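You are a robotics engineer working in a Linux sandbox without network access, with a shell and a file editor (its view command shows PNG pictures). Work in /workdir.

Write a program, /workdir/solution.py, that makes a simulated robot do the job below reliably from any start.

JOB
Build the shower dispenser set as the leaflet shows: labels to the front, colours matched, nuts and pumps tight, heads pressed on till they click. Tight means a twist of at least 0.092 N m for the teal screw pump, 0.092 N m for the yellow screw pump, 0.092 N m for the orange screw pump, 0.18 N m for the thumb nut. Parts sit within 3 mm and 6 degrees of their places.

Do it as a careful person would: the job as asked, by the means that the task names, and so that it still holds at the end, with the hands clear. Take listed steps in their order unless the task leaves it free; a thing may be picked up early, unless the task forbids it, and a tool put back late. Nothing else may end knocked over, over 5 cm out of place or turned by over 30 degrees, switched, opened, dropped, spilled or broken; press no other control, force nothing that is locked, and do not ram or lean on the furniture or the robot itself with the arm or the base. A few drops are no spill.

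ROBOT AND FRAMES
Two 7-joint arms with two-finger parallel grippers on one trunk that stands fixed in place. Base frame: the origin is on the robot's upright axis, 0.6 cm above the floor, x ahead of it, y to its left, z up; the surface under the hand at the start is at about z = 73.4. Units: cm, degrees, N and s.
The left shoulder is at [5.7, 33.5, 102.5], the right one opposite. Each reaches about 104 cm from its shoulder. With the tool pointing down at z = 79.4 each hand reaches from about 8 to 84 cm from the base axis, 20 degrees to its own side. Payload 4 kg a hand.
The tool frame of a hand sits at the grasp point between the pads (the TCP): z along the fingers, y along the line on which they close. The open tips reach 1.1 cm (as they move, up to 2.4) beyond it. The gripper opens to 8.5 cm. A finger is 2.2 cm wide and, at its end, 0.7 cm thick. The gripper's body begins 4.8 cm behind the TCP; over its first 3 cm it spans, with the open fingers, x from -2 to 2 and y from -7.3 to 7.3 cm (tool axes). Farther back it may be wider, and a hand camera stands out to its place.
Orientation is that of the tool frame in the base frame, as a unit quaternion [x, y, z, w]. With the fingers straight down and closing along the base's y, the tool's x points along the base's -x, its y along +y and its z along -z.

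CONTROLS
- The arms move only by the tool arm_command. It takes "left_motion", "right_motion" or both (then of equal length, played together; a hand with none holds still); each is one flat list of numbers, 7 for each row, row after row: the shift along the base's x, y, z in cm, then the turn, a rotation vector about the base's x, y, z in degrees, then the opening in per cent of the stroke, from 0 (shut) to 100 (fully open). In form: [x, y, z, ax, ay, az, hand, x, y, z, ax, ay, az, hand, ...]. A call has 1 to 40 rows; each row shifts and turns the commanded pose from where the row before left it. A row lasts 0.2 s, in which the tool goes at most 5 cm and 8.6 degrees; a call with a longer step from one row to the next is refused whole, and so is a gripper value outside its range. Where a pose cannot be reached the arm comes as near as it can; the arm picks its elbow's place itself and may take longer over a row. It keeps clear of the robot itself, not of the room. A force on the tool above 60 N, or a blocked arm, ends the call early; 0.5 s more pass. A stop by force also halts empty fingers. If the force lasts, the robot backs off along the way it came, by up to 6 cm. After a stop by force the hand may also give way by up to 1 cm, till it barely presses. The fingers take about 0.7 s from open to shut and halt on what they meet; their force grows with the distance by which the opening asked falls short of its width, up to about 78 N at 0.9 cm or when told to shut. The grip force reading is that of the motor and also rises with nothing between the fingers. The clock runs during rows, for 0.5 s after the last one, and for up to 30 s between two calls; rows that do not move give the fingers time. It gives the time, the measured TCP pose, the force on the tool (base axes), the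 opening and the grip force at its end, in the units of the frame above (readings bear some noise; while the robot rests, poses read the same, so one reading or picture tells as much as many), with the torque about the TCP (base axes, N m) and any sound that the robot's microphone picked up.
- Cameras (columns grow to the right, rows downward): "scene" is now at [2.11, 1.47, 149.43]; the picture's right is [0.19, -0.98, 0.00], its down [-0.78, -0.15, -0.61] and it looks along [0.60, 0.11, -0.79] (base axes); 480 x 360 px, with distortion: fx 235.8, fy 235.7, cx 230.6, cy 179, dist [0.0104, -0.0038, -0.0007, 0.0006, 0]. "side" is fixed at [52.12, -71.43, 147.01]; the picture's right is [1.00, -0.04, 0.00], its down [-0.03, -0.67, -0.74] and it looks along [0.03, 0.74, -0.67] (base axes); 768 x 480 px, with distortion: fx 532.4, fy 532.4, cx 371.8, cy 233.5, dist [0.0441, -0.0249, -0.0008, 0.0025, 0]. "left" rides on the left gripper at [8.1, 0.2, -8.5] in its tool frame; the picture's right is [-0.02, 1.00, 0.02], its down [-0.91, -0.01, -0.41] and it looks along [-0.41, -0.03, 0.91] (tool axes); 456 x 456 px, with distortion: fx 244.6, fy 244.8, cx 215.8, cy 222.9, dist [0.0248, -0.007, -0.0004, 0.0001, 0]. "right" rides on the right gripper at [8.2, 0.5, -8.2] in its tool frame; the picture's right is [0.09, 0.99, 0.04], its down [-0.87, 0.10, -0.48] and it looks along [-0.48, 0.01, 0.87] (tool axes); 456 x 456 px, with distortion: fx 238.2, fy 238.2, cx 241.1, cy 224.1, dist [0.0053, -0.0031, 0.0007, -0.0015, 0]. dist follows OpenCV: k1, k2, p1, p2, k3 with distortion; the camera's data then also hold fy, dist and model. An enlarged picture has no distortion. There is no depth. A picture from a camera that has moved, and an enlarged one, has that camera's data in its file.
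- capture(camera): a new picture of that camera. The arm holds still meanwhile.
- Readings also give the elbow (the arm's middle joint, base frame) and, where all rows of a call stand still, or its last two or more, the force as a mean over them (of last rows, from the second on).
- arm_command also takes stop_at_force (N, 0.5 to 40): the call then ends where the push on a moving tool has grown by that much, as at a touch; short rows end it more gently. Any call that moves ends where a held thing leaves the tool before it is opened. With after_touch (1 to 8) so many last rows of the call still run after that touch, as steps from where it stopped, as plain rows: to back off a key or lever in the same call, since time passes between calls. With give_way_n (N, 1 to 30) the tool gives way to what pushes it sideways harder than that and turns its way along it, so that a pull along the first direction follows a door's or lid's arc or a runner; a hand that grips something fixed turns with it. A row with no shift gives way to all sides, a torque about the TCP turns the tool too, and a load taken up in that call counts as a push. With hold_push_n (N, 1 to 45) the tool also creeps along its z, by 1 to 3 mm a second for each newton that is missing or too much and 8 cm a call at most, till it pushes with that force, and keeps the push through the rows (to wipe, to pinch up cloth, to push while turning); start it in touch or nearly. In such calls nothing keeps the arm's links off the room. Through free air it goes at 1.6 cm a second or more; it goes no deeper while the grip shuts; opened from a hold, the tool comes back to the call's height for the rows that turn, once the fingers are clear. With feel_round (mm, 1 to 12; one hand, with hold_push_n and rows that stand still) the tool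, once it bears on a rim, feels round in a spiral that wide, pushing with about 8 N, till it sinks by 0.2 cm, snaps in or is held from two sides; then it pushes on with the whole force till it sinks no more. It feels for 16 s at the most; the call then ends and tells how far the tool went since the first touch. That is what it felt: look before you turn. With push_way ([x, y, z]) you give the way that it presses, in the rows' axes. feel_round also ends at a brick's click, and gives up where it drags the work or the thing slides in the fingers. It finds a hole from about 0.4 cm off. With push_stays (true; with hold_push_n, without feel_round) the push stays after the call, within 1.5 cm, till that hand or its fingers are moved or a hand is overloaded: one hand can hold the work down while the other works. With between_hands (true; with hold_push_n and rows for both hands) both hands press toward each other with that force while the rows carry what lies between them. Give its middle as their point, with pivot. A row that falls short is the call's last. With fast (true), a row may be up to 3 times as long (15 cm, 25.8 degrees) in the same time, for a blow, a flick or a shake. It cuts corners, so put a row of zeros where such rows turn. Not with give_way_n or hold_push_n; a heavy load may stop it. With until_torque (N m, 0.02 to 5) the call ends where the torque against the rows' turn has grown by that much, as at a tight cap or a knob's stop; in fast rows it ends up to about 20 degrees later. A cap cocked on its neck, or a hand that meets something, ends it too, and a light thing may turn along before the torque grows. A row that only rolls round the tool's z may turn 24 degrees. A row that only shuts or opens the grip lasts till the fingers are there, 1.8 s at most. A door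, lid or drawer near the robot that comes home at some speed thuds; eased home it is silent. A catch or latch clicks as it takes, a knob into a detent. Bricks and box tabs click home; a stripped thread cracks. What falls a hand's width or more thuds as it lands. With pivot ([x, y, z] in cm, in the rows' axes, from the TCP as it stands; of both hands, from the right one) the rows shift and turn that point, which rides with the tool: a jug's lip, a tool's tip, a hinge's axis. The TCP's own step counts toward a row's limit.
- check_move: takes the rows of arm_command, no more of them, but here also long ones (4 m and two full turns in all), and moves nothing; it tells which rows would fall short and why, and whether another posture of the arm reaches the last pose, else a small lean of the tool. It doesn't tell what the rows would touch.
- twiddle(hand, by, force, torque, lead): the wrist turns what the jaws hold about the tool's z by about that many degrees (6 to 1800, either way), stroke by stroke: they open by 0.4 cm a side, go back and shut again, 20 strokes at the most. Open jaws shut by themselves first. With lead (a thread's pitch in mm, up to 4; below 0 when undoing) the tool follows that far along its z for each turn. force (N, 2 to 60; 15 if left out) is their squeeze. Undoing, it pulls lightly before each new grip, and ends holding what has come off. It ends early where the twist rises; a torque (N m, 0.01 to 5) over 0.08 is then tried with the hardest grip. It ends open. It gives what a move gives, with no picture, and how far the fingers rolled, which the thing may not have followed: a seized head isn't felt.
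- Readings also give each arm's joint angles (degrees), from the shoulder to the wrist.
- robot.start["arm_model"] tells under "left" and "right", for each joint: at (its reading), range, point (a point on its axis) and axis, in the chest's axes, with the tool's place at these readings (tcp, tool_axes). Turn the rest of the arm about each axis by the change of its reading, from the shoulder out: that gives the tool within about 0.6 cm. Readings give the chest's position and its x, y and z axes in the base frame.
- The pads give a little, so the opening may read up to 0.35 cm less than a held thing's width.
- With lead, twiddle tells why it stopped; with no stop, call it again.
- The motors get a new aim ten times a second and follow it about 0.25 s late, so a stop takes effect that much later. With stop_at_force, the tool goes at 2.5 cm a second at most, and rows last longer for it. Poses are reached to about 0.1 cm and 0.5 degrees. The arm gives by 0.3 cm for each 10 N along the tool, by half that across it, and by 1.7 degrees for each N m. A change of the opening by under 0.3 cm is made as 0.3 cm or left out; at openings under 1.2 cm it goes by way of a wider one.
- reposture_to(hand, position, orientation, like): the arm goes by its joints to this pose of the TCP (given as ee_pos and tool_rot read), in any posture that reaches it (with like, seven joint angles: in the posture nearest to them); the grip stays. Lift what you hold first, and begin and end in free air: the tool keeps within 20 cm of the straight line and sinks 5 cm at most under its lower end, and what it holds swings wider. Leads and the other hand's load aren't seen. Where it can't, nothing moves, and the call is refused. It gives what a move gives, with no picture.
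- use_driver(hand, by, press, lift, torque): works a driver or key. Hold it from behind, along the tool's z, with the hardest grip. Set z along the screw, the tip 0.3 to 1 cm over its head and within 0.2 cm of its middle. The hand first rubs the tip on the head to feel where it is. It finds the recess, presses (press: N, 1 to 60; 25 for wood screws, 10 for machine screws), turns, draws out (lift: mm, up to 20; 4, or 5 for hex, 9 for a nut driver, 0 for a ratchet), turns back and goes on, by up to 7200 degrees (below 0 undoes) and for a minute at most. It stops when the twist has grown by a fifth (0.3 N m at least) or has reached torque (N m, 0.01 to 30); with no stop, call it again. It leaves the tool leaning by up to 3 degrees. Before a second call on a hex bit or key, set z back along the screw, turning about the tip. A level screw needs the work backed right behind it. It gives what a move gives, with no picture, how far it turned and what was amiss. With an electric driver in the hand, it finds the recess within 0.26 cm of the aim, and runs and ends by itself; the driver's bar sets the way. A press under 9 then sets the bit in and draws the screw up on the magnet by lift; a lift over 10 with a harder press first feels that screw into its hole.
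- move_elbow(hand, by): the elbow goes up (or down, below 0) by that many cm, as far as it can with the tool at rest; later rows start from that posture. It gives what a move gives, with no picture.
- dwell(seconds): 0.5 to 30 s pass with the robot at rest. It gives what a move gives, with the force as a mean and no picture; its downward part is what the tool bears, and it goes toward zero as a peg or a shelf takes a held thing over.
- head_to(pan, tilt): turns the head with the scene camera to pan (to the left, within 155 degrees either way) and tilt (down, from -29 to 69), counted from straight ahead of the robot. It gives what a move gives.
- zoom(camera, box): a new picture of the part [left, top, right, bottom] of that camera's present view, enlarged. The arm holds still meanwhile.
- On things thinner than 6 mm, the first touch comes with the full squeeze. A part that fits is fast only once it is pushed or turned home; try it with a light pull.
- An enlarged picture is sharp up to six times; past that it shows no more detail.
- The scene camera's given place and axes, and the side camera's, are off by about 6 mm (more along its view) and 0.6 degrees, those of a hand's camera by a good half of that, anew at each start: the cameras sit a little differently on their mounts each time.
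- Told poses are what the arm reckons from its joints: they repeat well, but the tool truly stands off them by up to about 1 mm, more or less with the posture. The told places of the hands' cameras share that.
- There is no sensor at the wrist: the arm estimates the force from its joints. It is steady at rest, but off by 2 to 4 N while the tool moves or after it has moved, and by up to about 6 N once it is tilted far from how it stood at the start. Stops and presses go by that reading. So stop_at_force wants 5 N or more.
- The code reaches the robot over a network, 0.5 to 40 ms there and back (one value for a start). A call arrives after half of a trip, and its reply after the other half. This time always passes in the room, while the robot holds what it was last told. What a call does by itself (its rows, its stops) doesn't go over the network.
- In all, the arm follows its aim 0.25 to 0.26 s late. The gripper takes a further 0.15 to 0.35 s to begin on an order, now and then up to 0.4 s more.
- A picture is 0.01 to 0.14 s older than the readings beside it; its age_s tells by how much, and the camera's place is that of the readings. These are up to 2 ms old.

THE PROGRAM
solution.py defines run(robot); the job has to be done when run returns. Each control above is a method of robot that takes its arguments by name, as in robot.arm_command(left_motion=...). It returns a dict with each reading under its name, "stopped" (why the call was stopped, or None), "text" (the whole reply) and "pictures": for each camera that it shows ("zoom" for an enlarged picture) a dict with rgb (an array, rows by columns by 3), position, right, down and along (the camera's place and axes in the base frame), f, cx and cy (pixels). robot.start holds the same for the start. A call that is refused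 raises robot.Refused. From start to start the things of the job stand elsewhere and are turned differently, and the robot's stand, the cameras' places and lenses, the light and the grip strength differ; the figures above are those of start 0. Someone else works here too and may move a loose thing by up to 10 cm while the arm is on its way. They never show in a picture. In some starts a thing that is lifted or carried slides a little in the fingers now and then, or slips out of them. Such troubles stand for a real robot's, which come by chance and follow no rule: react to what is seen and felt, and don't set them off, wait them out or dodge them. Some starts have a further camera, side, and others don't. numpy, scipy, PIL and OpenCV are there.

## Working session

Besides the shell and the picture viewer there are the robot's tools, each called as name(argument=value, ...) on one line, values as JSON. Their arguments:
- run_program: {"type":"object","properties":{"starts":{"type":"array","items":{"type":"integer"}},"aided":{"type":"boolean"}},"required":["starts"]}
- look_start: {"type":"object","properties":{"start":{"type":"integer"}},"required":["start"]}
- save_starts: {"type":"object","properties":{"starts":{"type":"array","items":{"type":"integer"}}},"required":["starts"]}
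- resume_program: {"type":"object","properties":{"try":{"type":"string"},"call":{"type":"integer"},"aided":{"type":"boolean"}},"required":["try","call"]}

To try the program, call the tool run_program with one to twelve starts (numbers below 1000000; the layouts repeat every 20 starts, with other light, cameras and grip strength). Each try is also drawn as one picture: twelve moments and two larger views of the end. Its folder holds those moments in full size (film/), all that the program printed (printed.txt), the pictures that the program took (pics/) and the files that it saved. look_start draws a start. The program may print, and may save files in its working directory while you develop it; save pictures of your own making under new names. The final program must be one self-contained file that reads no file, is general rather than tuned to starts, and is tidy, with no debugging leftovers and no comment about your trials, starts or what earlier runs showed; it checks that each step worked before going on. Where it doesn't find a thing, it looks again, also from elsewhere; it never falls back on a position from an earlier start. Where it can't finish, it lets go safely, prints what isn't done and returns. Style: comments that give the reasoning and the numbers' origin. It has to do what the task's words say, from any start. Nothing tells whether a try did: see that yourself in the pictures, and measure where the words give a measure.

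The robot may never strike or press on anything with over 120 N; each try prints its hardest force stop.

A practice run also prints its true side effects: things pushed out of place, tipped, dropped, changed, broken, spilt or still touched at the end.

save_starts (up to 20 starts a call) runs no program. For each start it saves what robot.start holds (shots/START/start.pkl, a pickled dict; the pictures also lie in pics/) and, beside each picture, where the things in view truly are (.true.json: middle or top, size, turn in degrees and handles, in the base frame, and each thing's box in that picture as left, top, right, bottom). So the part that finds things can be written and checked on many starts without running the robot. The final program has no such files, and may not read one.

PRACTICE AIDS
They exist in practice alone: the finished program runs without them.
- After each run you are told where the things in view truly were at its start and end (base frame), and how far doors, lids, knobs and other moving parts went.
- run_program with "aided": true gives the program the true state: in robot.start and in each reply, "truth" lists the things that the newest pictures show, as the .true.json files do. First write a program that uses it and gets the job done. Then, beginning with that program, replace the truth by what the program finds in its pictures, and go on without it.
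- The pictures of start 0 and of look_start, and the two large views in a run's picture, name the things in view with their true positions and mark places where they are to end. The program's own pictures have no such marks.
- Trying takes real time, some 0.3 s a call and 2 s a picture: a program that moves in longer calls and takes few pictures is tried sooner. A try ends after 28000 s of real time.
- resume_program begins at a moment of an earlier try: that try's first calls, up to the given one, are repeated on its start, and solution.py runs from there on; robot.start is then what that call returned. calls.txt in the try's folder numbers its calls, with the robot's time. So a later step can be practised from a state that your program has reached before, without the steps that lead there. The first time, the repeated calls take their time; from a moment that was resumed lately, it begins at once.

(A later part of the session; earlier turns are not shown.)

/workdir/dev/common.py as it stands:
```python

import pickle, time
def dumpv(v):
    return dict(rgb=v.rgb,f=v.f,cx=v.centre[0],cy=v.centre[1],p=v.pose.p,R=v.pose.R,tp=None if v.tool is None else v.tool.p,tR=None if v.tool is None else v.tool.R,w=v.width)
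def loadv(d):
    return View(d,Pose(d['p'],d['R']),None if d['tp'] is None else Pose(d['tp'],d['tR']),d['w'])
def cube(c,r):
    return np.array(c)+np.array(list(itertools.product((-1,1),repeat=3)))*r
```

```bash
cd /workdir && cat src/h_job.py
```

```text
# ---------------------------------------------------------------- the job

NIP = 14        # degrees at the end of a stroke that are kept for trying whether a screw part is tight


class Job(Lookout):
    def __init__(self, robot):
        super().__init__(robot)
        self.last_seen = np.array([50.0, 0, 0])

    def pick(self, part, grasp):
        bench, arm = self.bench, grasp.arm
        hold, part.tried = part.body.pose.inv() @ grasp.tool, (*part.tried, grasp.tool)
        self.travel(arm, bench.cruising(arm, grasp.tool))
        if arm.opening < STROKE:
            arm.grip(STROKE)
        self.look(arm, part, 2.0, 12)
        tool = part.body.pose @ hold
        over = part.body.corners[:, 2].max() + 0.4 - lowest_tip(tool, grasp.width)
        arm.move(arm.drawn_in(tool.raised(over + 0.5)))
        self.look(arm, part, 0.5, 3)
        tool = bench.off_floor(part.body.pose @ hold, grasp.width, part.body)
        arm.grip(grasp.width + grasp.spare)
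        arm.settle(arm.drawn_in(tool.raised(over)), 0.1)
        # The force reading drifts while the arm moves, so a first stop may be a false one.
        if not (arm.feel_to(tool, 0.5) or arm.feel_to(tool, 0.2)):
            if arm.pose.p[2] - tool.p[2] > 0.35:
                raise Setback("a finger met something on the way down")
            tool = tool.at_height(arm.pose.p[2] + 0.1)
        arm.settle(tool, 0.06)
        arm.grip(0)
        if abs(arm.width - grasp.width) > min(0.3, 0.7 * grasp.width):
            raise Setback("the fingers did not close on it squarely")
        arm.load, arm.source, part.body = part.body.at(arm.pose.inv() @ part.body.pose), part.body.pose, None
        if not arm.feel_to(arm.pose.raised(part.kind.lift_at(arm.source)), 0.5, 15):
            self.let_go(arm, part)
            raise Setback("it did not come up")

    def see_load(self, arm, kind):
        """See how the part sits in the fingers now. Returns whether it was seen."""
        # The fit is made in a frame between the pads, with y along the closing line and z along the part's axis.
        frame = Pose([0, 0, 1.5], turn([0, bearing(arm.load.pose.R[[2, 0], 2]), 0]))
        view = self.view_of(arm, arm.load, arm.pose(arm.load.around(0.8)))
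        views, load = [view.within(view.tool @ frame)], arm.load.at(frame.inv() @ arm.load.pose)
        # Flat sides lie square on the pads, but what is held by a round neck or body can spin.
        spin = 20 if kind in (HEAD, FLASK) and arm.width < 3 else 2 * bool(kind.period)
        still, share = align(load, views, [0.2, 0.2, 0.05, 1, 2, spin, 0], np.zeros(3))
        # Between the pads it can slide two ways and pitch. One picture tells that less exactly, so it has to be evident.
        slid, slid_share = best_of(align(still, views, [far, 0.1, far, 1, 16 * far, spin, 0], np.zeros(3)) for far in (0.5, 1.3))
        if max(share, slid_share) > 0.3:
            arm.load = load.at(frame @ (slid if slid_share > share + 0.05 else still).pose)
        return max(share, slid_share) > 0.3

    def see_stand(self, arm, kind, seat):
        """See exactly where the stand is from the hand that is about to put something into it.

        The parts in it have some play; an enlarged view of the seat makes the one that matters count the most.
        """
        stand, radius = self.bench.stand, abs(kind.shape.corners[:, 0]).max() + 1.5
        near_seat = stand(seat.p + lattice((-radius, radius), (-radius, radius), (-1.5, 1.5)))
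        views = [self.view_of(arm, stand), self.view_of(arm, stand, near_seat)]
        still, share = align(stand, views, [0.3, 0.3, 0, 0, 0, 0, 0])
        moved, moved_share = align(stand, views, [2, 2, 0, 0, 0, 8, 0], stand(seat.p))
        if max(share, moved_share) < 0.3:
            raise Setback("the stand has moved")
        self.bench.stand = moved if moved_share > share + 0.06 else still

    def seat_pose(self, seat):
        stand = self.bench.stand
        return Pose(stand(seat.p), stand.pose.R @ seat.R)

    def let_go(self, arm, part, by=0.9):
        part.body, arm.load = arm.load.at(arm.pose @ arm.load.pose), None
        arm.grip(max(arm.width + by, 1.3))

    def withdraw(self, arm, body):
        rise = body.corners[:, 2].max() + 1.2 - lowest_tip(arm.pose, arm.width)
        arm.feel_to(arm.drawn_in(arm.pose.raised(rise)), 0.5, 15)

    def set_down(self, arm, part, place):
        def aim():
            return self.bench.off_floor(place @ arm.load.pose.inv(), arm.width, arm.load.at(place))

        lift = part.kind.lift_at(place)
        self.travel(arm, aim().raised(lift + 1))
        self.see_load(arm, part.kind)
        arm.move(aim().raised(lift - 0.5), step=1)
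        arm.settle(aim().raised(lift - 0.5))
        arm.feel_to(aim().raised(0.05), 0.15, 8)
        self.let_go(arm, part, 1.5)
        self.withdraw(arm, part.body)
        part.body = part.body.at(place)

    def put_back(self, arm, part):
        """Set the load down where it came from or, if that has failed, at the easiest free place."""
        bench, (place, arm.source) = self.bench, (arm.source, None)

        def is_clear(pose):
            return bench.room(pose(arm.load(arm.load.shape.samples[:, :3]))).min() > 0.3

        # It has to come straight up out of whatever it is in; if it doesn't, it is left there.
        rise = next(by for by in itertools.count() if is_clear(arm.pose.raised(by)))
        if rise:
            arm.feel_to(arm.pose.raised(rise + 0.5), 0.5, 20)
        if not is_clear(arm.pose):
            return self.let_go(arm, part)
        if place is None:
            places = bench.free_places(part, arm.load.at(arm.pose @ arm.load.pose), int(part.kind is PUMP))
            place = min(places, key=lambda place: strain(arm, place @ arm.load.pose.inv(), 3))
        self.set_down(arm, part, place)

    def fetch(self, part, seats):
        """Take up the part so that it can go into one of the seats, setting it down on the way if need be."""
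        bench, kind = self.bench, part.kind
        for _ in range(6):
            level, goals = upset(part.body.pose) * (kind is not PUMP), [self.seat_pose(seat) for seat in seats]
            if level or (kind is FLASK and not self.read_label(part)):
                grasp = bench.plan_move(part, bench.free_places(part, part.body, max(level - 1, 0)), False)
            else:
                grasp = bench.plan_move(part, goals, True)
            self.pick(part, grasp)
            if grasp.goal in goals:
                return grasp.arm, seats[goals.index(grasp.goal)]
            self.set_down(grasp.arm, part, grasp.goal)
        raise Setback("it does not come to lie so that it can be put in")

    def aim(self, arm, seat):
        """The tool pose that has the load in its seat."""
        return self.seat_pose(seat) @ arm.load.pose.inv()

    def insert(self, arm, part, seat):
        kind, above = part.kind, seat.raised(part.kind.entry + 0.4)
        self.travel(arm, self.aim(arm, above).raised(1.1))
        for _ in range(3):
            if not self.see_load(arm, kind):
                raise Setback("it has shifted too far in the fingers")
            self.see_stand(arm, kind, seat)
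            arm.move(self.aim(arm, above), step=1)
            arm.settle(self.aim(arm, above))
            if self.press_on(arm, seat) if kind is HEAD else self.lower(arm, kind, seat.raised(kind.drop)):
                proud = (arm.pose.p[2] - self.aim(arm, seat).p[2]) * bool(kind.lead)
                self.let_go(arm, part, 0.5 if kind is GRID else 0.9)
                part.body, part.fast = part.body.at(self.seat_pose(seat).raised(proud)), kind is HEAD
                return
            arm.feel_to(arm.pose.at_height(self.aim(arm, above).p[2] + 1.1), 0.5, 20)
        raise Setback("it does not go in")

    def lower(self, arm, kind, seat):
        """Feel the part down into its seat; where it lands on a rim, try a little to each side. Returns whether it is in."""
        if kind is PUMP and arm.feel_to(self.aim(arm, seat).raised(1.8), 0.5):
            arm.settle(self.aim(arm, seat).raised(1.8))
        # The seats leave about 0.1 cm of play, and the aim is good to about as much.
        nudges = [Pose()] * 2 + [Pose(0.13 * heading(angle)) for angle in (0, 180, 120, 300, 240, 60)]
        if kind is BAR:     # with one end on its stud, the other may miss by twice that
            nudges += [upright((0, 0, 0), yaw) for yaw in (0.5, -0.5, 1, -1)]
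        for k, nudge in enumerate(nudges):
            if k == 1:
                self.see_load(arm, kind)
            aim = self.aim(arm, seat @ nudge)
            if k > 1:
                arm.settle(aim.at_height(arm.pose.p[2] + 0.2))
            # A screw part is set right down on its thread; a pump's may begin up to a lead higher.
            arm.feel_to(aim.raised(-0.3 if kind.lead else 0.03), 0.12, 9 if k else 6)
            if arm.pose.p[2] - aim.p[2] < (0.6 if kind is PUMP else 0.25):
                return True
        return False

    def press_on(self, arm, seat):
        """Press a head onto its stem. Returns whether it clicked."""
        arm.feel_to(self.aim(arm, seat), 0.1, 5)
        # Once it has clicked it turns only with the pump, so its spout has to point the right way first.
        self.see_load(arm, HEAD)
        aim = self.aim(arm, seat)
        if angle_between(aim, arm.pose, 360) > 3 or norm((aim.p - arm.pose.p)[:2]) > 0.25:
            return False
        start, sent, clicked = arm.pose.p, np.zeros(3), False
        # A push fit takes up to 36 N, and the reading may be 6 N off. The arm gives by about 0.7 cm for each 10 N.
        while not clicked and arm.reading("contact_force")[2] < 44 and sent[2] > -6:
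            shift = np.r_[aim.p[:2] - arm.pose.p[:2], -0.4]
            reply = arm.send([np.r_[shift, 0, 0, 0] / 2] * 2)
            sent, clicked = sent + shift, "snap" in reply.get("heard", "")
            if reply["stopped"]:
                return clicked
        arm.send([np.r_[arm.pose.p - start - sent, 0, 0, 0] / 5] * 5)
        return clicked

    def screw(self, part, seat, at_hand):
        """Turn the part home, while the other hand keeps the light stand from turning along. Returns the arm that did it."""
        proud = max(0, part.body.pose.p[2] - seat.p[2])
        grasp, stroke, brace = self.bench.plan_screwing(part, proud, at_hand)
        arm, helper, part.tried = grasp.arm, brace.arm, (*part.tried, brace.way[-1])
        if arm is at_hand and min(arm.pose.tilt, grasp.tool.tilt) > 177:
            arm.move(grasp.tool)
        else:
            if at_hand:
                self.withdraw(at_hand, part.body)
            self.travel(arm, arm.drawn_in(grasp.tool.at_height(part.body.corners[:, 2].max() + 3.2)))
            arm.grip(STROKE)
            believed = part.body.pose.p
            self.look(arm, part, 0.4, 0, max(0, proud - part.kind.drop))      # it may have sunk when it was let go
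            grasp.tool, proud = grasp.tool.moved(part.body.pose.p - believed), max(0, part.body.pose.p[2] - seat.p[2])
            arm.grip(grasp.width + 1.2)
            arm.slip_to(grasp.tool)
        clear, beside, against = brace.way
        helper.grip(STROKE)
        self.cruise(helper, clear)
        helper.slip_to(beside)
        helper.settle(against, 0.06)
        self.turn_home(part, grasp, stroke, proud)
        helper.move(beside, clear, step=1)
        self.park(helper)
        return arm

    def turn_home(self, part, grasp, stroke, proud):
        """Screw the part, which stands `proud` over its seat, down in strokes, till it is surely tight."""
        arm, lead, twists = grasp.arm, part.kind.lead * part.body.size, [0.0]
        lowest, home = grasp.tool.raised(-proud), part.body.pose.raised(-proud)
        axis = grasp.tool.inv()(part.body(part.kind.holds[0].point))
        tight = max(part.kind.tight, 0.14)      # less can't be told from a part that turns freely
        to_go = 360 * proud / lead + 1000       # the thread may need up to two turns to catch
        doubt = 0.15 + max(0, proud - part.kind.drop)       # about its height: within that it may be home at any moment
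        while to_go > 0:
            arm.settle(lowest.raised(proud), 0.06, 2)
            went, far = 0.0, proud > lead * stroke / 360 + doubt
            if twists[-1] < tight:
                arm.grip(grasp.width - 0.35)
                went = -arm.swivel(axis, -stroke, -lead * stroke / 360) if far else self.wind(arm, axis, stroke - NIP, lead, proud)
                proud = max(0, proud - lead * went / 360)
                part.body, part.fast = part.body.at(home.raised(proud)), True
            if far or (proud and went > stroke - 2 * NIP):
                arm.grip(grasp.width + 0.8)
            else:
                twists.append(self.nip_up(arm, axis, grasp.width))
            # One measurement is good to 0.07 N m: it has to be three times that over the mark, or come twice.
            if twists[-1] > tight + 0.2 or min(twists[-2:]) > tight:
                return
            arm.swivel(axis, went)
            to_go -= went + NIP
        raise Setback("it does not get tight")

    def wind(self, arm, axis, angle, lead, proud):
        """Turn in short steps till the twist rises, following the thread down by `proud` at most. Returns the angle turned.

        Between slipping pads the part would roll sideways and take the stand along. A stop by torque
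        is no help: it turns the hand back a little, and so undoes the part.
        """
        went, twists = 0.0, [arm.twist] * 2
        while went < angle - 4 and twists[-1] < np.median(twists[-6:-1]) + 0.2:
            step = min(16, angle - went)
            went -= arm.swivel(axis, -step, -lead * step / 360 * (lead * went / 360 < proud))
            twists.append(arm.twist)
        return went

    def nip_up(self, arm, axis, width):
        """With the hardest grip turn on in small steps, let go and turn back. Returns the highest twist that the part took."""
        def twist_after(angle):
            arm.swivel(axis, angle)
            return arm.twist

        arm.grip(0)
        wound, went = [arm.twist], 0
        # A tight part takes 0.2 N m more for each degree. Far more than is asked might strip the thread.
        while went < NIP and wound[-1] < 0.5:
            step = 2 if wound[-1] < 0.25 else 1
            wound.append(twist_after(-step))
            went += step
        held = abs(arm.width - width) < 0.35
        arm.grip(width + 0.8)
        if not held:
            raise Setback("it has slid out from between the pads")
        # Each move puts the reading off anew, by 0.06 N m: the highest of n is 0.04 ln n too high. The open hand gives the zero.
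        return max(wound) - 0.04 * np.log(len(wound)) - np.mean([twist_after(went / 4 + wag) for wag in (1, -1, 1, -1)])

    def sits(self, part, place, slack=0.0):
        """Whether the part is in its seat, within what the job allows, or no more than `slack` above it."""
        seat, pose = self.seat_pose(Pose(place)), part.body.pose
        off = pose.p - seat.p
        return norm(off[:2]) < 0.3 and -0.3 < off[2] < 0.28 + slack and angle_between(seat, pose, part.kind.period) < 6

    def check(self, arm, part, place):
        """Look at the part and the stand from two sides, or from three if in doubt."""
        bench, seat = self.bench, self.bench.stand.pose.inv() @ part.body.pose
        seat.p = np.array(place)
        arm.move(bench.cruising(arm, arm.pose))
        arm.grip(STROKE)
        options = [pose for _, pose in self.viewpoints(part.body.pose.p, (12, 7, 2), [arm])]
        front = bench.stand.pose.R[:, 1] * -0.4 * (part.kind is FLASK)
        wide, close = [], []
        for _ in range(3):
            wide.append(self.view_of(arm, bench.stand, bench.stand.around(0.5)))
            close.append(self.view_of(arm, part.body, part.body.around(1.0)))
            if len(close) > 1:
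                self.refit_stand(wide)
                part.body, share = align(part.body.at(self.seat_pose(seat)), close,
                                         [0.4, 0.4, 0.6, 3, 3, 25 if part.kind is HEAD else 4 * bool(part.kind.period), 0])
                if part.kind is FLASK:
                    votes = sum(self.label_votes(part, view) for view in close)
                    if votes[0] < -0.2 or votes[1:].max() > max(0.2, votes[0]):
                        raise Setback("its label is not at the front")
                if share > 0.35 and self.sits(part, place):
                    return
            if len(close) < 3 and options:
                def merit(pose):
                    eye = pose(arm.mount.p)
                    return (min(12, *(norm(eye - view.pose.p) for view in close)) + front @ eye
                            - abs(arm.roll(pose) - arm.roll_now) / 100)
                self.travel(arm, max(options, key=merit))
        raise Setback("it does not sit right")

    def install(self, part, place):
        kind, arm = part.kind, None
        if part.body is None or part in self.doubtful:
            self.find(part, self.last_seen, self.seat_pose(Pose(place)))
        self.last_seen = part.body.pose.p
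        # Pulling at a part that is fast would lift the whole stand.
        part.fast = part.fast and norm(part.body.pose.p - self.bench.stand(place)) < 1.5
        in_place = part.fast or self.sits(part, place, (kind.drop + kind.lead) * bool(kind.lead))
        if in_place and kind is FLASK:
            in_place = self.read_label(part) and abs(wrap(part.body.pose.yaw - self.bench.stand.pose.yaw)) < 45
        if in_place:
            part.body = part.body.at(self.seat_pose(Pose(place)).at_height(part.body.pose.p[2]))
        else:
            period = 360 if kind is FLASK else kind.period or 30
            arm, seat = self.fetch(part, [upright(place, yaw) for yaw in range(0, 360, period)])
            self.insert(arm, part, seat)
        self.last_seen = part.body.pose.p
        if kind.lead:
            arm = self.screw(part, self.seat_pose(Pose(place)), arm)
        if arm:
            self.withdraw(arm, part.body)
        self.check(arm or next(self.go_round(part.body.pose.p, (7, 12), np.zeros(3))), part, place)
        stand = self.bench.stand
        self.bench.stand = Body(stand.shape.holding(kind.shape, np.array(place)), stand.pose, stand.size)
        self.bench.things.remove(part)

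    def steps(self):
        """The parts and their places on the stand, in the leaflet's order."""
        row = list(zip(self.order, (-PITCH, 0, PITCH)))
        return [("drip dish", (0, DISH_Y, PLATE)), ("bamboo grid", (0, DISH_Y, PLATE + DISH_FLOOR)),
                *((f"{colour} flask", (x, ROW_Y, PLATE)) for colour, x in row),
                ("lock bar", (0, ROW_Y, BAR_SEAT)),
                ("first thumb nut", (-POST_X, ROW_Y, BAR_SEAT + BAR_THICK)),
                ("second thumb nut", (POST_X, ROW_Y, BAR_SEAT + BAR_THICK)),
                *((f"{colour} pump", (x, ROW_Y, PUMP_SEAT)) for colour, x in row),
                *((f"{colour} head", (x, ROW_Y, HEAD_SEAT)) for colour, x in row)]

    def clear_hands(self, part):
        """Put back what is held, and lift the open fingers out of whatever they are at."""
        for arm in self.arms:
            if arm.load is not None:
                self.put_back(arm, part)
            if arm.opening < min(arm.width + 0.3, STROKE):
                arm.grip(max(arm.width + 0.8, 1.3))
            if arm.pose.p[2] < self.bench.table + HEADROOM:
                ways_out = [arm.drawn_in(arm.pose.raised(3)), arm.pose.backed(3)]
                arm.feel_to(max(ways_out, key=lambda end: self.bench.clearance(next(arm.legs([end], 0.7))[1:], arm.width).min()), 0.5, 25)

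    def persist(self, part, place):
        """Install the part; after a setback, take stock of the table and try again."""
        for attempt in range(8):
            try:
                if attempt:
                    self.clear_hands(part)
                    self.doubtful.add(part)
                    self.survey()
                return self.install(part, place)
            except Setback as setback:
                print(f"{part.name}: {setback}")
                if isinstance(setback, Slip):
                    self.last_seen = setback.place
        raise Setback(f"the {part.name} could not be fitted")

    def get_ready(self):
        """Calibrate the cameras and find everything."""
        for _ in range(4):
            try:
                for arm in self.arms:
                    self.calibrate(arm)
                return self.survey()
            except Setback as setback:
                print(setback)
        raise Setback("the things could not be made out")

    def unfitted(self):
        names = [name for name, _ in self.steps()] if self.order else self.things
        return [self.things[name] for name in names if self.things[name] in self.bench.things and self.things[name].kind.holds]

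    def stand_back(self):
        """Put down what is still held, and take both hands away from the work."""
        for _ in range(3):
            try:
                self.clear_hands(next(iter(self.unfitted()), None))
                return self.park_both()
            except Setback as setback:
                print(setback)


def run(robot):
    job = Job(robot)
    try:
        job.get_ready()
        for name, place in job.steps():
            job.persist(job.things[name], place)
    except Exception as trouble:        # whatever it is, the hands must end safely
        print(f"Giving up: {trouble}")
    job.stand_back()
    left = [part.name for part in job.unfitted()]
    print("Not fitted: " + ", ".join(left) if left else "The set is built.")
```

```bash
cd /workdir && cat dev/x4.py dev/x1.py; ls runs/033_start161 | head -50; cat runs/033_start161/printed.txt | head -40; ./sb 033_start161 8 4 260
```

```text
HIGH=False
def run(robot):
    quiet(); job=Job(robot); t0=time.time(); pickle.dump(dict(robot.start),open('start.pkl','wb'))
    rng=np.random.default_rng(int(abs(robot.start['left_ee_pos'][0]*100+robot.start['pictures']['scene']['f']*1000)))
    dropped=set(); ins=Job.insert; res=[]
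    def insert(self,arm,part,seat):
        if part.name in dropped: return ins(self,arm,part,seat)
        dropped.add(part.name)
        end=self.aim(arm,seat.raised(part.kind.entry+1.5))
        for o in self.arms:
            if o is not arm: self.park(o)
        way=[self.bench.cruising(arm,arm.pose),self.bench.cruising(arm,end)] if HIGH else self.bench.route(arm,end)
        rows=arm.rows_through(way,2.0)+[np.zeros(6)]*3; k=int(rng.uniform(0.3 if HIGH else 0.05,1)*(len(rows)-4))
        if k>30: arm.send(rows[:k-5]); rows=rows[k-5:]; k=5
        op=min(100,(arm.width+1.5)/8.5*100)
        self.link.call('arm_command',**{arm.side+'_motion':[float(x) for i,r in enumerate(rows[:k+3]) for x in (*r,op if i>=k else 0)]})
        print('DROP',part.name,arm.pose.p-[0,0,self.bench.table],'from end',norm((end.p-arm.pose.p)[:2]))
        arm.load=None; arm.opening=op*.085
        raise Slip('dropped',arm.pose.p)
    Job.insert=insert
    try:
        job.get_ready(); save(job,'ready'); bad=[]
        for name,place in job.steps():
            c=name.split()[0]
            if (c+' flask' in bad) or (c+' pump' in bad) or ('nut' in name and 'lock bar' in bad) or (name=='bamboo grid' and bad): continue
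            n=len(_SB)
            try: job.persist(job.things[name],place)
            except Setback:
                bad.append(name); job.clear_hands(job.things[name])
            res+=[x for x in _SB[n:] if 'dropped' not in x]
        for a in job.arms: job.park(a)
        say('END bad',bad,res,'%.0fs'%(time.time()-t0))
    except Exception as e:
        print(traceback.format_exc()); say('FAILED',repr(e),_SB)
def run(robot):
    quiet(); finish(Job(robot))
calls.txt
film
film.png
fit001.jpg
fit002.jpg
fit003.jpg
fit004.jpg
fit005.jpg
fit006.jpg
fit007.jpg
fit008.jpg
fit009.jpg
fit010.jpg
fit011.jpg
fit012.jpg
fit013.jpg
fit014.jpg
fit015.jpg
fit016.jpg
fit017.jpg
fit018.jpg
fit019.jpg
fit020.jpg
fit021.jpg
fit022.jpg
fit023.jpg
fit024.jpg
fit025.jpg
fit026.jpg
fit027.jpg
fit028.jpg
fit029.jpg
fit030.jpg
fit031.jpg
fit032.jpg
fit033.jpg
fit034.jpg
fit035.jpg
fit036.jpg
fit037.jpg
fit038.jpg
fit039.jpg
fit040.jpg
fit041.jpg
fit042.jpg
fit043.jpg
fit044.jpg
fit045.jpg
fit046.jpg
fit047.jpg
END bad ['drip dish', 'yellow flask'] ['drip dish: a finger met something on the way down', 'drip dish: a finger met something on the way down', 'drip dish: a finger met something on the way down', 'drip dish: a finger met something on the way down', 'drip dish: it is no longer where it was', 'drip dish: a finger met something on the way down', 'drip dish: it is no longer where it was', 'yellow flask: it is nowhere to be seen', 'yellow flask: it is nowhere to be seen', 'yellow flask: it is nowhere to be seen', 'yellow flask: it is nowhere to be seen', 'yellow flask: it is nowhere to be seen', 'yellow flask: it is nowhere to be seen', 'yellow flask: it is nowhere to be seen', 'orange head: the fingers did not close on it squarely'] 5259s
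adjust z 73.23 [array([-0.06, -0.07, -0.11]), array([-0.09, 0.01, 0.02])]
carton(0) 0.69; carton(1) 0.69; teal flask(0) 0.51; yellow flask(0) 0.73; orange flask(0) 0.49; orange flask(1) 0.53; rack(0) 0.54; teal pump(0) 0.64; yellow pump(0) 0.61; orange pump(0) 0.61; bamboo grid(0) 0.79; drip dish(0) 0.74; lock bar(0) 0.60; teal head
== saved ready call 40 t 73.0
plan drip dish left cost 0.0 w 0.3 lean 0 to [49.41 2.36 74.26] yaw 8 tilt 0
 fit005 look q=0.81 d [-0.07 -0.12 0. 0. 0. 0.19] at [41.22 20.62 73.2 ] yaw 0.8 0.2s
 fit006 look q=0.73 d [ 0.02 0.02 0. 0. 0. -0.03] at [41.24 20.64 73.2 ] yaw 0.8 0.1s
 route [(41, 18, 4), (41, 18, 17), (49, 0, 17), (49, 0, 6)]
DROP drip dish [48.96 1.86 17.29] from end 1.7308915832053833
SETBACK line 2459, in _install try: _inst(self,part,place)  line 2242, in install self.insert(arm, part, seat)  line 2496, in insert raise Slip('dropped',arm.pose.p) 
--
drip dish: dropped
drip dish(0) 0.47; drip dish(1) 0.47; yellow head(0) 0.60; yellow head(1) 0.60; survey fit008 ('teal', 'yellow', 'orange') missing [] doubtful ['orange flask', 'yellow head', 'drip dish', 'carton']
drip dish(1) 0.25; best 0.43; inspect fit009 drip dish [48.03 -4.79 75.24] yaw -4 tilt 171
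plan drip dish left cost 7.5 w 0.3 lean 37 to [48. -7.34 82.23] yaw -90 tilt 80
 fit010 look q=0.57 d [-0.04 -0.06 0. -0. 0. -0.1 ] at [47.99 -4.85 75.24] yaw -4.0 0.1s
 fit011 look q=0.56 d [-0.03 -0.01 0. 0. 0. 0.01] at [47.97 -4.86 75.24] yaw -4.0 0.1s
 #83 t=232 {'saf': 7.0} l [46.86, -6.9, 77.41] F [-0.6, -1.7, 1.3] M [0.28, -0.17, 0.46] w 2.32 0.1 stopped in row 5 (left hand): force
 #84 t=233 {'saf': 7.0} l [46.81, -6.94, 77.41] F [-1.0, -1.0, 1.9] M [0.18, -0.17, 0.34] w 2.32 0.2 stopped in row 4 (left hand): force
SETBACK line 2241, in install arm, seat = self.fetch(part, [upright(place, yaw) for yaw in range(0, 360, period)])  line 2038, in fetch self.pick(part, grasp)  line 1945, in pick raise Setback("a finger met something on the way down") 
--
survey fit013 ('teal', 'yellow', 'orange') missing [] doubtful ['orange flask', 'yellow head', 'drip dish', 'carton']
UNWIND right [ -1.1 45.3 -73.7 96.7 45.1 73.8 98. ] [-34.2 22.7 5.5 67.4 -2.2 89.8 39.4]
drip dish(1) 0.23; best 0.54; inspect fit014 drip dish [47.97 -4.63 75.2 ] yaw 0 tilt 168
plan drip dish left cost 8.4 w 0.3 lean 39 to [56.33 -5.43 82.23] yaw -120 tilt 80
 fit015 look q=0.59 d [-0.01 -0.06 0. -0. -0. 0.08] at [47.96 -4.7 75.2 ] yaw 0.5 0.2s
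 fit016 look q=0.68 d [-0.01 -0.02 0. 0. 0. -0.05] at [47.95 -4.72 75.2 ] yaw 0.4 0.1s
 #118 t=320 {'saf': 7.0} l [46.88, -6.84, 76.87] F [0.1, 0.0, 1.3] M [0.08, -0.14, 0.18] w 2.32 0.0 stopped in row 6 (left hand): force
 #119 t=322 {'saf': 7.0} l [46.88, -6.79, 76.88] F [-0.1, -0.2, 0.9] M [0.1, -0.11, 0.09] w 2.32 0.0 stopped in row 4 (left hand): force
SETBACK line 2241, in install arm, seat = self.fetch(part, [upright(place, yaw) for yaw in range(0, 360, period)])  line 2038, in fetch self.pick(part, grasp)  line 1945, in pick raise Setback("a finger met something on the way down") 
--
UNWIND left [ -2.8 42.2 -69.4 97. 41.6 71.1 103.2] [-34.5 22.9 5.1 67.2 -2.1 90.1 39. ]
survey fit018 ('teal', 'yellow', 'orange') missing [] doubtful ['orange flask', 'yellow head', 'drip dish', 'carton']
drip dish(1) 0.48; best 0.48; inspect fit019 drip dish [48.08 -4.48 73.22] yaw 1 tilt 0
plan drip dish left cost 0.0 w 0.3 lean 0 to [49.41 2.34 74.26] yaw 8 tilt 0
 fit020 look q=0.48 d [ 0.01 -0.08 0. 0. 0. -0.02] at [48.09 -4.57 73.22] yaw 0.7 0.1s
 fit021 look q=0.40 d [ 0. 0.02 0. 0. 0. -0.04] at [48.1 -4.55 73.22] yaw 0.6 0.1s
 #153 t=403 {'saf': 7.0} l [48.08, -6.68, 77.03] F [0.8, -0.5, 0.0] M [0.1, -0.07, -0.09] w 2.27 0.1 stopped in row 3 (left hand): force
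 #154 t=404 {'saf': 7.0} l [48.1, -6.73, 77.03] F [1.0, -1.0, -0.1] M [0.13, 0.03, -0.01] w 2.27 0.0 stopped in row 4 (left hand): force
SETBACK line 2241, in install arm, seat = self.fetch(part, [upright(place, yaw) for yaw in range(0, 360, period)])  line 2038, in fetch self.pick(part, grasp)  line 1945, in pick raise Setback("a finger met something on the way down") 
```

```bash
cd /workdir && cat dev/log.py; cat env.py; cat t17.py
```

```text
np.set_printoptions(precision=2,suppress=True,linewidth=200)
import sys, traceback
_align=align; _N=[0]; _CALLS=[0]
def _draw(v,*bs):
    k=2 if v.rgb.shape[1]<700 else 1
    im=cv2.resize((255*(v.rgb/255.)**0.75).astype(np.uint8),None,fx=k,fy=k,interpolation=cv2.INTER_CUBIC)
    for b in bs:
        if b is None: continue
        _,pix,_,w=b.trace(v)
        for p in pix[w>0]: cv2.circle(im,tuple(int(x) for x in np.round(((p+.5)*k-.5)*16)),10*k,(255,0,0),-1,cv2.LINE_AA,4)
    return im
def align(body,views,doubt,pivot=None,paint=None):
    t=time.process_time(); b,q=_align(body,views,doubt,pivot,paint)
    who=sys._getframe(1).f_code.co_name
    if views[0].tool is None or who=='rated': return b,q
    _N[0]+=1
    print('   fit%03d %s q=%.2f'%(_N[0],who,q),'d',step_between(body.pose,b.pose),'at',b.pose.p,'yaw %.1f size %.3f %.1fs'%(b.pose.yaw,b.size,time.process_time()-t))
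    cv2.imwrite('fit%03d.jpg'%_N[0],np.hstack([_draw(v,b) for v in views[:4]])[...,::-1])
    return b,q
_adj=adjust_cameras
def adjust_cameras(body,cams):
    b,c=_adj(body,cams); print('adjust z %.2f size %.4f'%(b.pose.p[2],b.size),[turn_of(x.R) for x in c]); return b,c
_call=Link.call
VERBOSE=[False]; QUIET=[False]
def _logged(self,name,**a):
    r=_call(self,name,**a); _CALLS[0]+=1
    if name not in('zoom','capture'):
        odd=[l for l in r['text'].split('\n') if not l.startswith(('t:','left_','right_','chest','head pan','left joints allow','right joints allow'))]
        side=a.get('hand') or ('left' if 'left_motion' in a else 'right')
        if (odd and not (QUIET[0] and 'torque' in odd[0] and len(odd)==1)) or VERBOSE[0]: print('   #%d t=%.0f %s'%(_CALLS[0],r.get('t',0),name),{k:v for k,v in a.items() if 'motion' not in k},side[0],r.get(side+'_ee_pos'),'F',r.get(side+'_contact_force'),'M',r.get(side+'_moment'),'w',r.get(side+'_grip_width'),r.get(side+'_gripper_force'),' | '.join(odd).replace("the force on the tool changed by as much as was asked; the commanded pose now lies on the row's line, as far along as the tool got",'force'))
    return r
Link.call=_logged
def spy(cls,name,after):
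    f=getattr(cls,name)
    def g(self,*a,**k):
        r=f(self,*a,**k); after(self,r,*a); return r
    setattr(cls,name,g)
def pp(p): return '%s yaw %.0f tilt %.0f'%(p.p,p.yaw,p.tilt)
_V={}
spy(Lookout,'overview',lambda s,r:(_V.update(over=r),pickle.dump(dumpv(r),open('lastover.pkl','wb'))))
def _survey(s,r):
    _N[0]+=1; v=_V['over']
    cv2.imwrite('fit%03d.jpg'%_N[0],_draw(v,*s.bench.bodies())[...,::-1]); pickle.dump(dumpv(v),open('over%03d.pkl'%_N[0],'wb'))
    print('survey fit%03d'%_N[0],s.order,'missing',[t.name for t in s.bench.things if t.body is None],'doubtful',[t.name for t in s.doubtful])
spy(Lookout,'survey',_survey)
_unw=Arm.unwind
def _u(s,h):
    a=s.reading('joint angles'); _unw(s,h); print('UNWIND',s.side,a,s.reading('joint angles'))
Arm.unwind=_u
spy(Lookout,'locate_lying',lambda s,r,t,views,fallen,*a:print('%s(%d) %.2f'%(t.name,fallen,best_of(r)[1]),end='; '))
spy(Lookout,'recognise',lambda s,r,*a:print('best %.2f'%r[1],end='; '))
spy(Lookout,'tell_colours',lambda s,r,views:_V.update(views=views))
def _inspect(s,r,part,region,seat,least):
    if not any(s.viewpoints(np.r_[region.mean(0)[:2],s.bench.table],[22])): return
    _N[0]+=1; cv2.imwrite('fit%03d.jpg'%_N[0],np.hstack([_draw(v,r) for v in _V['views']])[...,::-1])
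    pickle.dump(([dumpv(v) for v in _V['views']],part.name,region,state(s)),open('insp%03d.pkl'%_N[0],'wb'))
    print('inspect fit%03d'%_N[0],part.name,r and pp(r.pose))
spy(Lookout,'inspect',_inspect)
spy(Bench,'route',lambda s,r,arm,end:arm.load and print('   route',[tuple(int(x) for x in p.p-[0,0,s.table]) for p in [arm.pose]+r]))
spy(Lookout,'label_votes',lambda s,r,part,v:print('   votes',r,[round(float(f),2) for _,_,f in s.faces_shown(part.body,v.pose.p,v.shows)]))
spy(Bench,'plan_move',lambda s,g,part,goals,*a:print('plan',part.name,g.arm.side,'cost %.1f w %.1f lean %.0f'%(g.cost,g.width,180-g.tool.tilt),'' if g.goal in goals else 'RELAY','to',pp(g.goal)))
spy(Bench,'plan_screwing',lambda s,r,part,proud,a:print('screw',r[0].arm.side,r[1],'lean %.0f'%(180-r[0].tool.tilt),'proud %.2f'%proud,'brace %.0f/%.0f,%.0f'%(norm(r[2].way[2].p-r[0].tool.p),180-r[2].way[2].tilt,np.degrees(np.arcsin((r[2].way[1].p-r[2].way[2].p)[2]/0.7)))))
_th=Job.turn_home
def _turn_home(s,part,grasp,*a):
    arm=grasp.arm; sw,gr=arm.swivel,arm.grip; tot=[0]; p0=part.body(part.kind.holds[0].point); ax=grasp.tool.inv()(p0)
    def yaws():
        T=s.link.now.get('truth') or []
        return ''.join('<%.0f>'%t['yaw'] for t in T if 'stand' in t['name'] or (('nut' in t['name'] or 'screw' in t['name']) and norm(np.array(t['centre'][:2])-part.body.pose.p[:2])<1))
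    def swivel(axis,angle,*b,**k):
        r=sw(axis,angle,*b,**k); tot[0]-=r*(angle<0)
        if angle<0: print('%s%.0f'%('%.0f:'%-r if r<-18 else '',100*arm.twist),end=' ')
        return r
    def grip(w):
        t=arm.twist; r=gr(w)
        if w>grasp.width: print('| total %.0f e%.2f'%(tot[0],norm((arm.pose(ax)-p0)[:2])),end='')
        else: print(' tw' if w else ' H',end=' ')
        return r
    arm.swivel,arm.grip=swivel,grip; QUIET[0]=True
    try: _th(s,part,grasp,*a)
    finally: del arm.swivel,arm.grip; QUIET[0]=False
Job.turn_home=_turn_home
spy(Job,'nip_up',lambda s,r,*a:print(' NIP %.2f'%r))
spy(Job,'lower',lambda s,r,arm,k,seat:print('   lower',r,step_between(s.aim(arm,seat),arm.pose),arm.reading('contact_force')))
spy(Job,'press_on',lambda s,r,arm,seat:print('   press',r,step_between(s.aim(arm,seat),arm.pose),arm.reading('contact_force')))
spy(Job,'sits',lambda s,r,part,place,*a:a or print('check',part.name,r,pp(s.seat_pose(Pose(place)).inv()@part.body.pose)))
def state(job):
    b=job.bench; f=lambda x:None if x is None else (x.pose.p,x.pose.R,x.size)
    return dict(top=b.top,table=b.table,stand=f(b.stand),order=job.order,things={p.name:(f(p.body),p.fast) for p in b.things},doubtful=[t.name for t in job.doubtful],last=job.last_seen,
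      arms=[(a.correction.p,a.correction.R,a.told_mount.p,a.told_mount.R,a.opening,f(a.load),a.source and (a.source.p,a.source.R)) for a in job.arms],calls=_CALLS[0],
      now={k:v for k,v in job.link.now.items() if k!='pictures'})
def save(job,tag):
    pickle.dump(state(job),open(f'state_{tag}.pkl','wb'))
    print('== saved',tag,'call',_CALLS[0],'t',job.link.now['t'])
def restore(robot,path,d=None):
    import os
    d=d or pickle.load(open(path,'rb')); now=dict(robot.start)
    robot.start.update(pickle.load(open(os.path.dirname(path)+'/start.pkl','rb'))); job=Job(robot); job.link.now.update(d['now']); job.link.now.update({k:v for k,v in now.items() if k!='pictures'})
    g=lambda sh,x:None if x is None else Body(sh,Pose(x[0],x[1]),x[2])
    b=job.bench; b.table=d['table']; b.top=d['top']; job.order=d['order']; job.last_seen=d['last']; shape=STAND.shape
    for name,place in job.steps():
        if name not in d['things']: shape=shape.holding(job.things[name].kind.shape,np.array(place)); b.things.remove(job.things[name])
    b.stand=g(shape,d['stand']); job.doubtful={job.things[n] for n in d['doubtful']}
    d['things'].setdefault('rest',(None,0))
    for p in b.things: p.body=g(p.kind.shape,d['things'][p.name][0]); p.fast=bool(d['things'][p.name][1])
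    left=[job.things[n] for n,_ in job.steps() if n in d['things']]
    for a,x in zip(job.arms,d['arms']):
        a.correction=Pose(x[0],x[1]); a.told_mount=Pose(x[2],x[3]); a.opening=x[4]; a.load=None if x[5] is None else g(left[0].kind.shape,x[5]); a.source=x[6] and Pose(*x[6])
    _CALLS[0]=d['calls']
    return job
def quiet():
    sys.stdout=open('log.txt','w',buffering=1)
def say(*a):
    print(*a); print(*a,file=sys.__stderr__)
_inst=Job.install; _SB=[]
def _install(self,part,place):
    try: _inst(self,part,place)
    except Setback as e:
        _SB.append(f'{part.name}: {e}'); print('SETBACK',''.join(traceback.format_tb(e.__traceback__)[-3:]).replace('\n',' ')[:600])
        if isinstance(e,Slip): self.last_seen=e.place
        save(self,'sb%d'%len(_SB)); raise
    save(self,part.name.replace(' ','_'))
Job.install=_install
def finish(job,only=None):
    t0=time.time(); pickle.dump({k:v for k,v in job.link.robot.start.items()},open('start.pkl','wb'))
    try:
        if job.order is None: job.get_ready(); save(job,'ready')
        for name,place in job.steps():
            if job.things[name] in job.bench.things:
                job.persist(job.things[name],place)
                if name==only: break
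        for a in job.arms: job.park(a)
        say('DONE',_SB,'%.0fs'%(time.time()-t0))
    except Exception as e:
        print(traceback.format_exc()); say('FAILED',repr(e),_SB)
import glob,sys
for _f in sorted(glob.glob('/workdir/src/*.py'))+['/workdir/dev/common.py']:
    exec(compile(open(_f).read(),_f,'exec'))
def sheet(ims,out='pics/m.png',cols=4,size=None,labels=None):
    ims=[cv2.resize(i,(size,int(size*i.shape[0]/i.shape[1])),interpolation=cv2.INTER_AREA if size<i.shape[1] else cv2.INTER_CUBIC) if size else i for i in ims]
    w=max(i.shape[1] for i in ims);h=max(i.shape[0] for i in ims)
    W=np.zeros((h*((len(ims)+cols-1)//cols),w*min(cols,len(ims)),3),np.uint8)
    for k,i in enumerate(ims):
        i=np.ascontiguousarray(i).copy(); cv2.putText(i,str(labels[k] if labels else k),(3,14),0,0.5,(255,0,0),1)
        W[k//cols*h:k//cols*h+i.shape[0],k%cols*w:k%cols*w+i.shape[1]]=i
    cv2.imwrite(out,W[...,::-1])
def gam(i,g=0.6): return (255*(i/255.)**g).astype(np.uint8)
np.set_printoptions(precision=3,suppress=True,linewidth=170)
import json,os
def pic(path):
    d=json.load(open(path.replace('.png','.json'))); d['rgb']=cv2.imread(path)[...,::-1].copy(); return d
def over_from(folder,first):
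    ps=[pic(f'{folder}/pics/{k:03d}_zoom.png') for k in range(first,first+6)]
    v=mosaic([View(p,told_pose(p)) for p in ps])
    v.paints=Paints(v.rgb, median_colour([v], lattice(range(45, 80, 2), range(-25, 50, 2), [74.0])))
    return v
def draw(v,*bs,k=None):
    k=k or (2 if v.rgb.shape[1]<700 else 1)
    im=cv2.resize((255*(v.rgb/255.)**0.75).astype(np.uint8),None,fx=k,fy=k,interpolation=cv2.INTER_CUBIC)
    for b in bs:
        if b is None: continue
        _,pix,_,w=b.trace(v)
        for p in pix[w>0]: cv2.circle(im,tuple(int(x) for x in np.round(((p+.5)*k-.5)*16)),10*k,(255,0,0),-1,cv2.LINE_AA,4)
    return im
class Fake:
    class Refused(Exception): pass
    def __init__(self): self.start={}
_CALLS=[0]
_s=open('/workdir/dev/log.py').read(); exec(_s[_s.index('def restore('):_s.index('def quiet')])
def load_insp(run,n):
    path=f'/workdir/runs/{run}/insp{n:03d}.pkl'; vs,name,region,st=pickle.load(open(path,'rb'))
    job=restore(Fake(),path,st); part=job.things[name]; views=[loadv(d) for d in vs]
    for v in views: v.screens=[*job.bench.bodies(part.body),Body(hand_shape(v.width),v.tool)]
    job.tell_colours(views)
    return job,part,views,region,job.seat_pose(Pose(dict(job.steps())[name]))
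def pp(p): return '%s yaw %.0f tilt %.0f'%(p.p.round(2),p.yaw,p.tilt)
from env import *
for a in sys.argv[1:]:
  run,_,ns=a.partition(':')
  for n in map(int,ns.split(',')) if ns else [int(f[-7:-4]) for f in sorted(glob.glob(f'runs/{run}/insp*.pkl'))]:
    job,part,views,region,seat=load_insp(run,n); t=time.process_time()
    b,q=job.recognise(part,views,region,seat)
    print(run[-2:],n,part.name,'wide' if part.body is None else 'close','%.2f'%q,b and pp(b.pose),'%.0fs'%(time.process_time()-t),flush=True)
```

```bash
cd /workdir && cp runs/033_start161/fit009.jpg pics/a.jpg && python -c "
import cv2
ims=[cv2.imread('runs/033_start161/fit%03d.jpg'%n) for n in (9,14)]
import numpy as np
im=np.vstack([cv2.resize(i,(1800,600)) for i in ims]); cv2.imwrite('pics/m.png',im)"; ./lg2 033_start161 "it is no longer" "saved teal_flask" 220 | head -60
```

```text
== saved sb6 call 222 t 568.6
drip dish: it is no longer where it was
UNWIND left [ 16.7 64.2 -59.8 73.8 55. 71.4 101.6] [-34.9 22.7 4.4 67.6 -1.8 89.6 38.8]
drip dish(0) 0.54; drip dish(1) 0.54; survey fit033 ('teal', 'yellow', 'orange') missing [] doubtful ['orange flask', 'yellow head', 'drip dish', 'carton']
drip dish(1) 0.49; best 0.49; inspect fit034 drip dish [48.25 -4.39 73.2 ] yaw 1 tilt 0
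plan drip dish left cost 2.0 w 0.3 lean 0 to [49.41 2.34 74.26] yaw 8 tilt 0
 fit035 look q=0.51 d [-0.02 -0.05 0. 0. 0. -0.02] at [48.23 -4.44 73.2 ] yaw 0.9 0.2s
 fit036 look q=0.49 d [ 0.02 0.01 0. 0. 0. -0.04] at [48.25 -4.44 73.2 ] yaw 0.9 0.1s
 #254 t=669 {'stop_at_force': 7.0} l [48.32, -6.57, 77.03] F [1.4, -0.2, -0.5] M [0.05, 0.08, -0.04] w 2.27 0.3 stopped in row 3 (left hand): force
 #255 t=670 {'stop_at_force': 7.0} l [48.33, -6.57, 77.03] F [0.8, 0.0, -0.7] M [0.13, 0.03, -0.04] w 2.27 0.1 stopped in row 4 (left hand): force
== saved sb7 call 255 t 670.0
drip dish: a finger met something on the way down
UNWIND left [ -1.1 39.3 -64.3 96.8 37.6 68.7 107.1] [-34.7 22.8 5. 67.3 -2.2 90. 39.1]
survey fit038 ('teal', 'yellow', 'orange') missing [] doubtful ['orange flask', 'yellow head', 'drip dish', 'carton']
UNWIND right [ -0.5 44. -71. 95.7 43.1 72.7 100.6] [-35. 22.8 4.3 67.2 -1.8 89.9 38.8]
drip dish(1) 0.46; best 0.46; inspect fit039 drip dish [48.32 -4.39 73.21] yaw 1 tilt 0
plan drip dish left cost 2.3 w 0.3 lean 0 to [49.41 2.35 74.26] yaw 8 tilt 0
 fit040 look q=0.45 d [ 0.03 -0.03 0. 0. 0. 0.02] at [48.35 -4.43 73.21] yaw 1.0 0.1s
 fit041 look q=0.36 d [-0.03 -0.03 0. 0. 0. -0. ] at [48.32 -4.46 73.21] yaw 1.0 0.1s
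== saved sb8 call 288 t 752.2
drip dish: it is no longer where it was
UNWIND left [ 17.1 63.9 -59. 73.5 54.5 71.5 101.6] [-34.3 22.7 5.2 67.7 -2.1 89.5 39.2]
 fit042 look q=0.76 d [-0.22 -0.08 0. 0. 0. -1.94] at [30.89 37.73 73.23] yaw 28.3 0.1s
 votes [-0.55 -0. -0. -0.42] [0.55, -0.0, -0.0, 0.42]
 fit043 look q=0.80 d [-0. -0.19 0. 0. 0. -0.53] at [30.89 37.55 73.23] yaw 27.8 0.1s
 votes [-0. -0.43 0.55 -0. ] [-0.0, 0.43, 0.55, -0.0]
plan teal flask left cost 1.0 w 4.6 lean 0 to [42.12 7.42 74.26] yaw 8 tilt 0
 fit044 look q=0.70 d [-0.06 0.03 0. 0. 0. 0.38] at [30.83 37.58 73.23] yaw -151.8 0.2s
 fit045 look q=0.66 d [-0. 0.03 0. 0. 0. -0.05] at [30.83 37.6 73.23] yaw -151.9 0.1s
 route [(30, 37, 11), (30, 37, 17), (42, 7, 17), (42, 7, 13)]
DROP teal flask [32.6 32.77 17.51] from end 27.118560376441263
== saved sb9 call 307 t 789.2
teal flask: dropped
teal flask(0) 0.53; teal flask(1) 0.53; drip dish(0) 0.54; drip dish(1) 0.54; survey fit047 ('teal', 'yellow', 'orange') missing [] doubtful ['teal flask', 'yellow head', 'carton', 'orange flask', 'drip dish']
teal flask(1) 0.60; best 0.60; inspect fit048 teal flask [32.64 34.72 73.29] yaw 9 tilt 0
 fit049 look q=0.72 d [-0.04 -0.02 0. 0. 0. -3.32] at [32.6 34.7 73.29] yaw 5.9 0.2s
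 votes [-0.56 -0. -0. -0.4 ] [0.56, -0.0, -0.0, 0.4]
 fit050 look q=0.72 d [-0. 0.01 0. 0. 0. 1.5 ] at [32.6 34.71 73.29] yaw 7.4 0.2s
 votes [-0. -0.42 0.55 -0. ] [-0.0, 0.42, 0.55, -0.0]
plan teal flask left cost 0.7 w 4.6 lean 0 to [42.12 7.41 74.26] yaw 8 tilt 0
 fit051 look q=0.69 d [0.01 0. 0. 0. 0. 0.38] at [32.61 34.71 73.29] yaw -172.2 0.2s
 fit052 look q=0.72 d [ 0.01 -0.01 0. 0. 0. -0.01] at [32.63 34.7 73.29] yaw -172.2 0.1s
 route [(32, 34, 11), (32, 34, 17), (42, 7, 17), (42, 7, 13)]
 fit053 see_load q=0.80 d [ 0.02 -0.03 -0.03 -0.05 -0.05 -0.43] at [ 0.03 -0.04 -7. ] yaw -0.7 0.1s
 fit054 <genexpr> q=0.80 d [-0. -0. -0. -0.01 0.02 -0.04] at [ 0.03 -0.05 -7.01] yaw -0.7 0.1s
 fit055 <genexpr> q=0.80 d [-0. -0. -0. -0. 0.02 -0.03] at [ 0.03 -0.05 -7.01] yaw -0.7 0.1s
 lower True [ 0.02 0.01 0.02 -0.02 -0.29 0.31] [1.4 0.3 1.6]
 votes [-0. -0. -0. -0.27] [-0.0, -0.0, -0.0, 0.27]
 votes [ 0.42 -0. -0. -0. ] [0.42, -0.0, -0.0, -0.0]
check teal flask True [-0.01 0.1 0.08] yaw 1 tilt 0
== saved teal_flask call 360 t 906.8
END bad ['drip dish', 'yellow flask'] ['drip dish: a finger met something on the way down', 'drip dish: a finger met something on the way down', 'drip dish: a finger met something on the way down', 'drip dish: a finger m
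```

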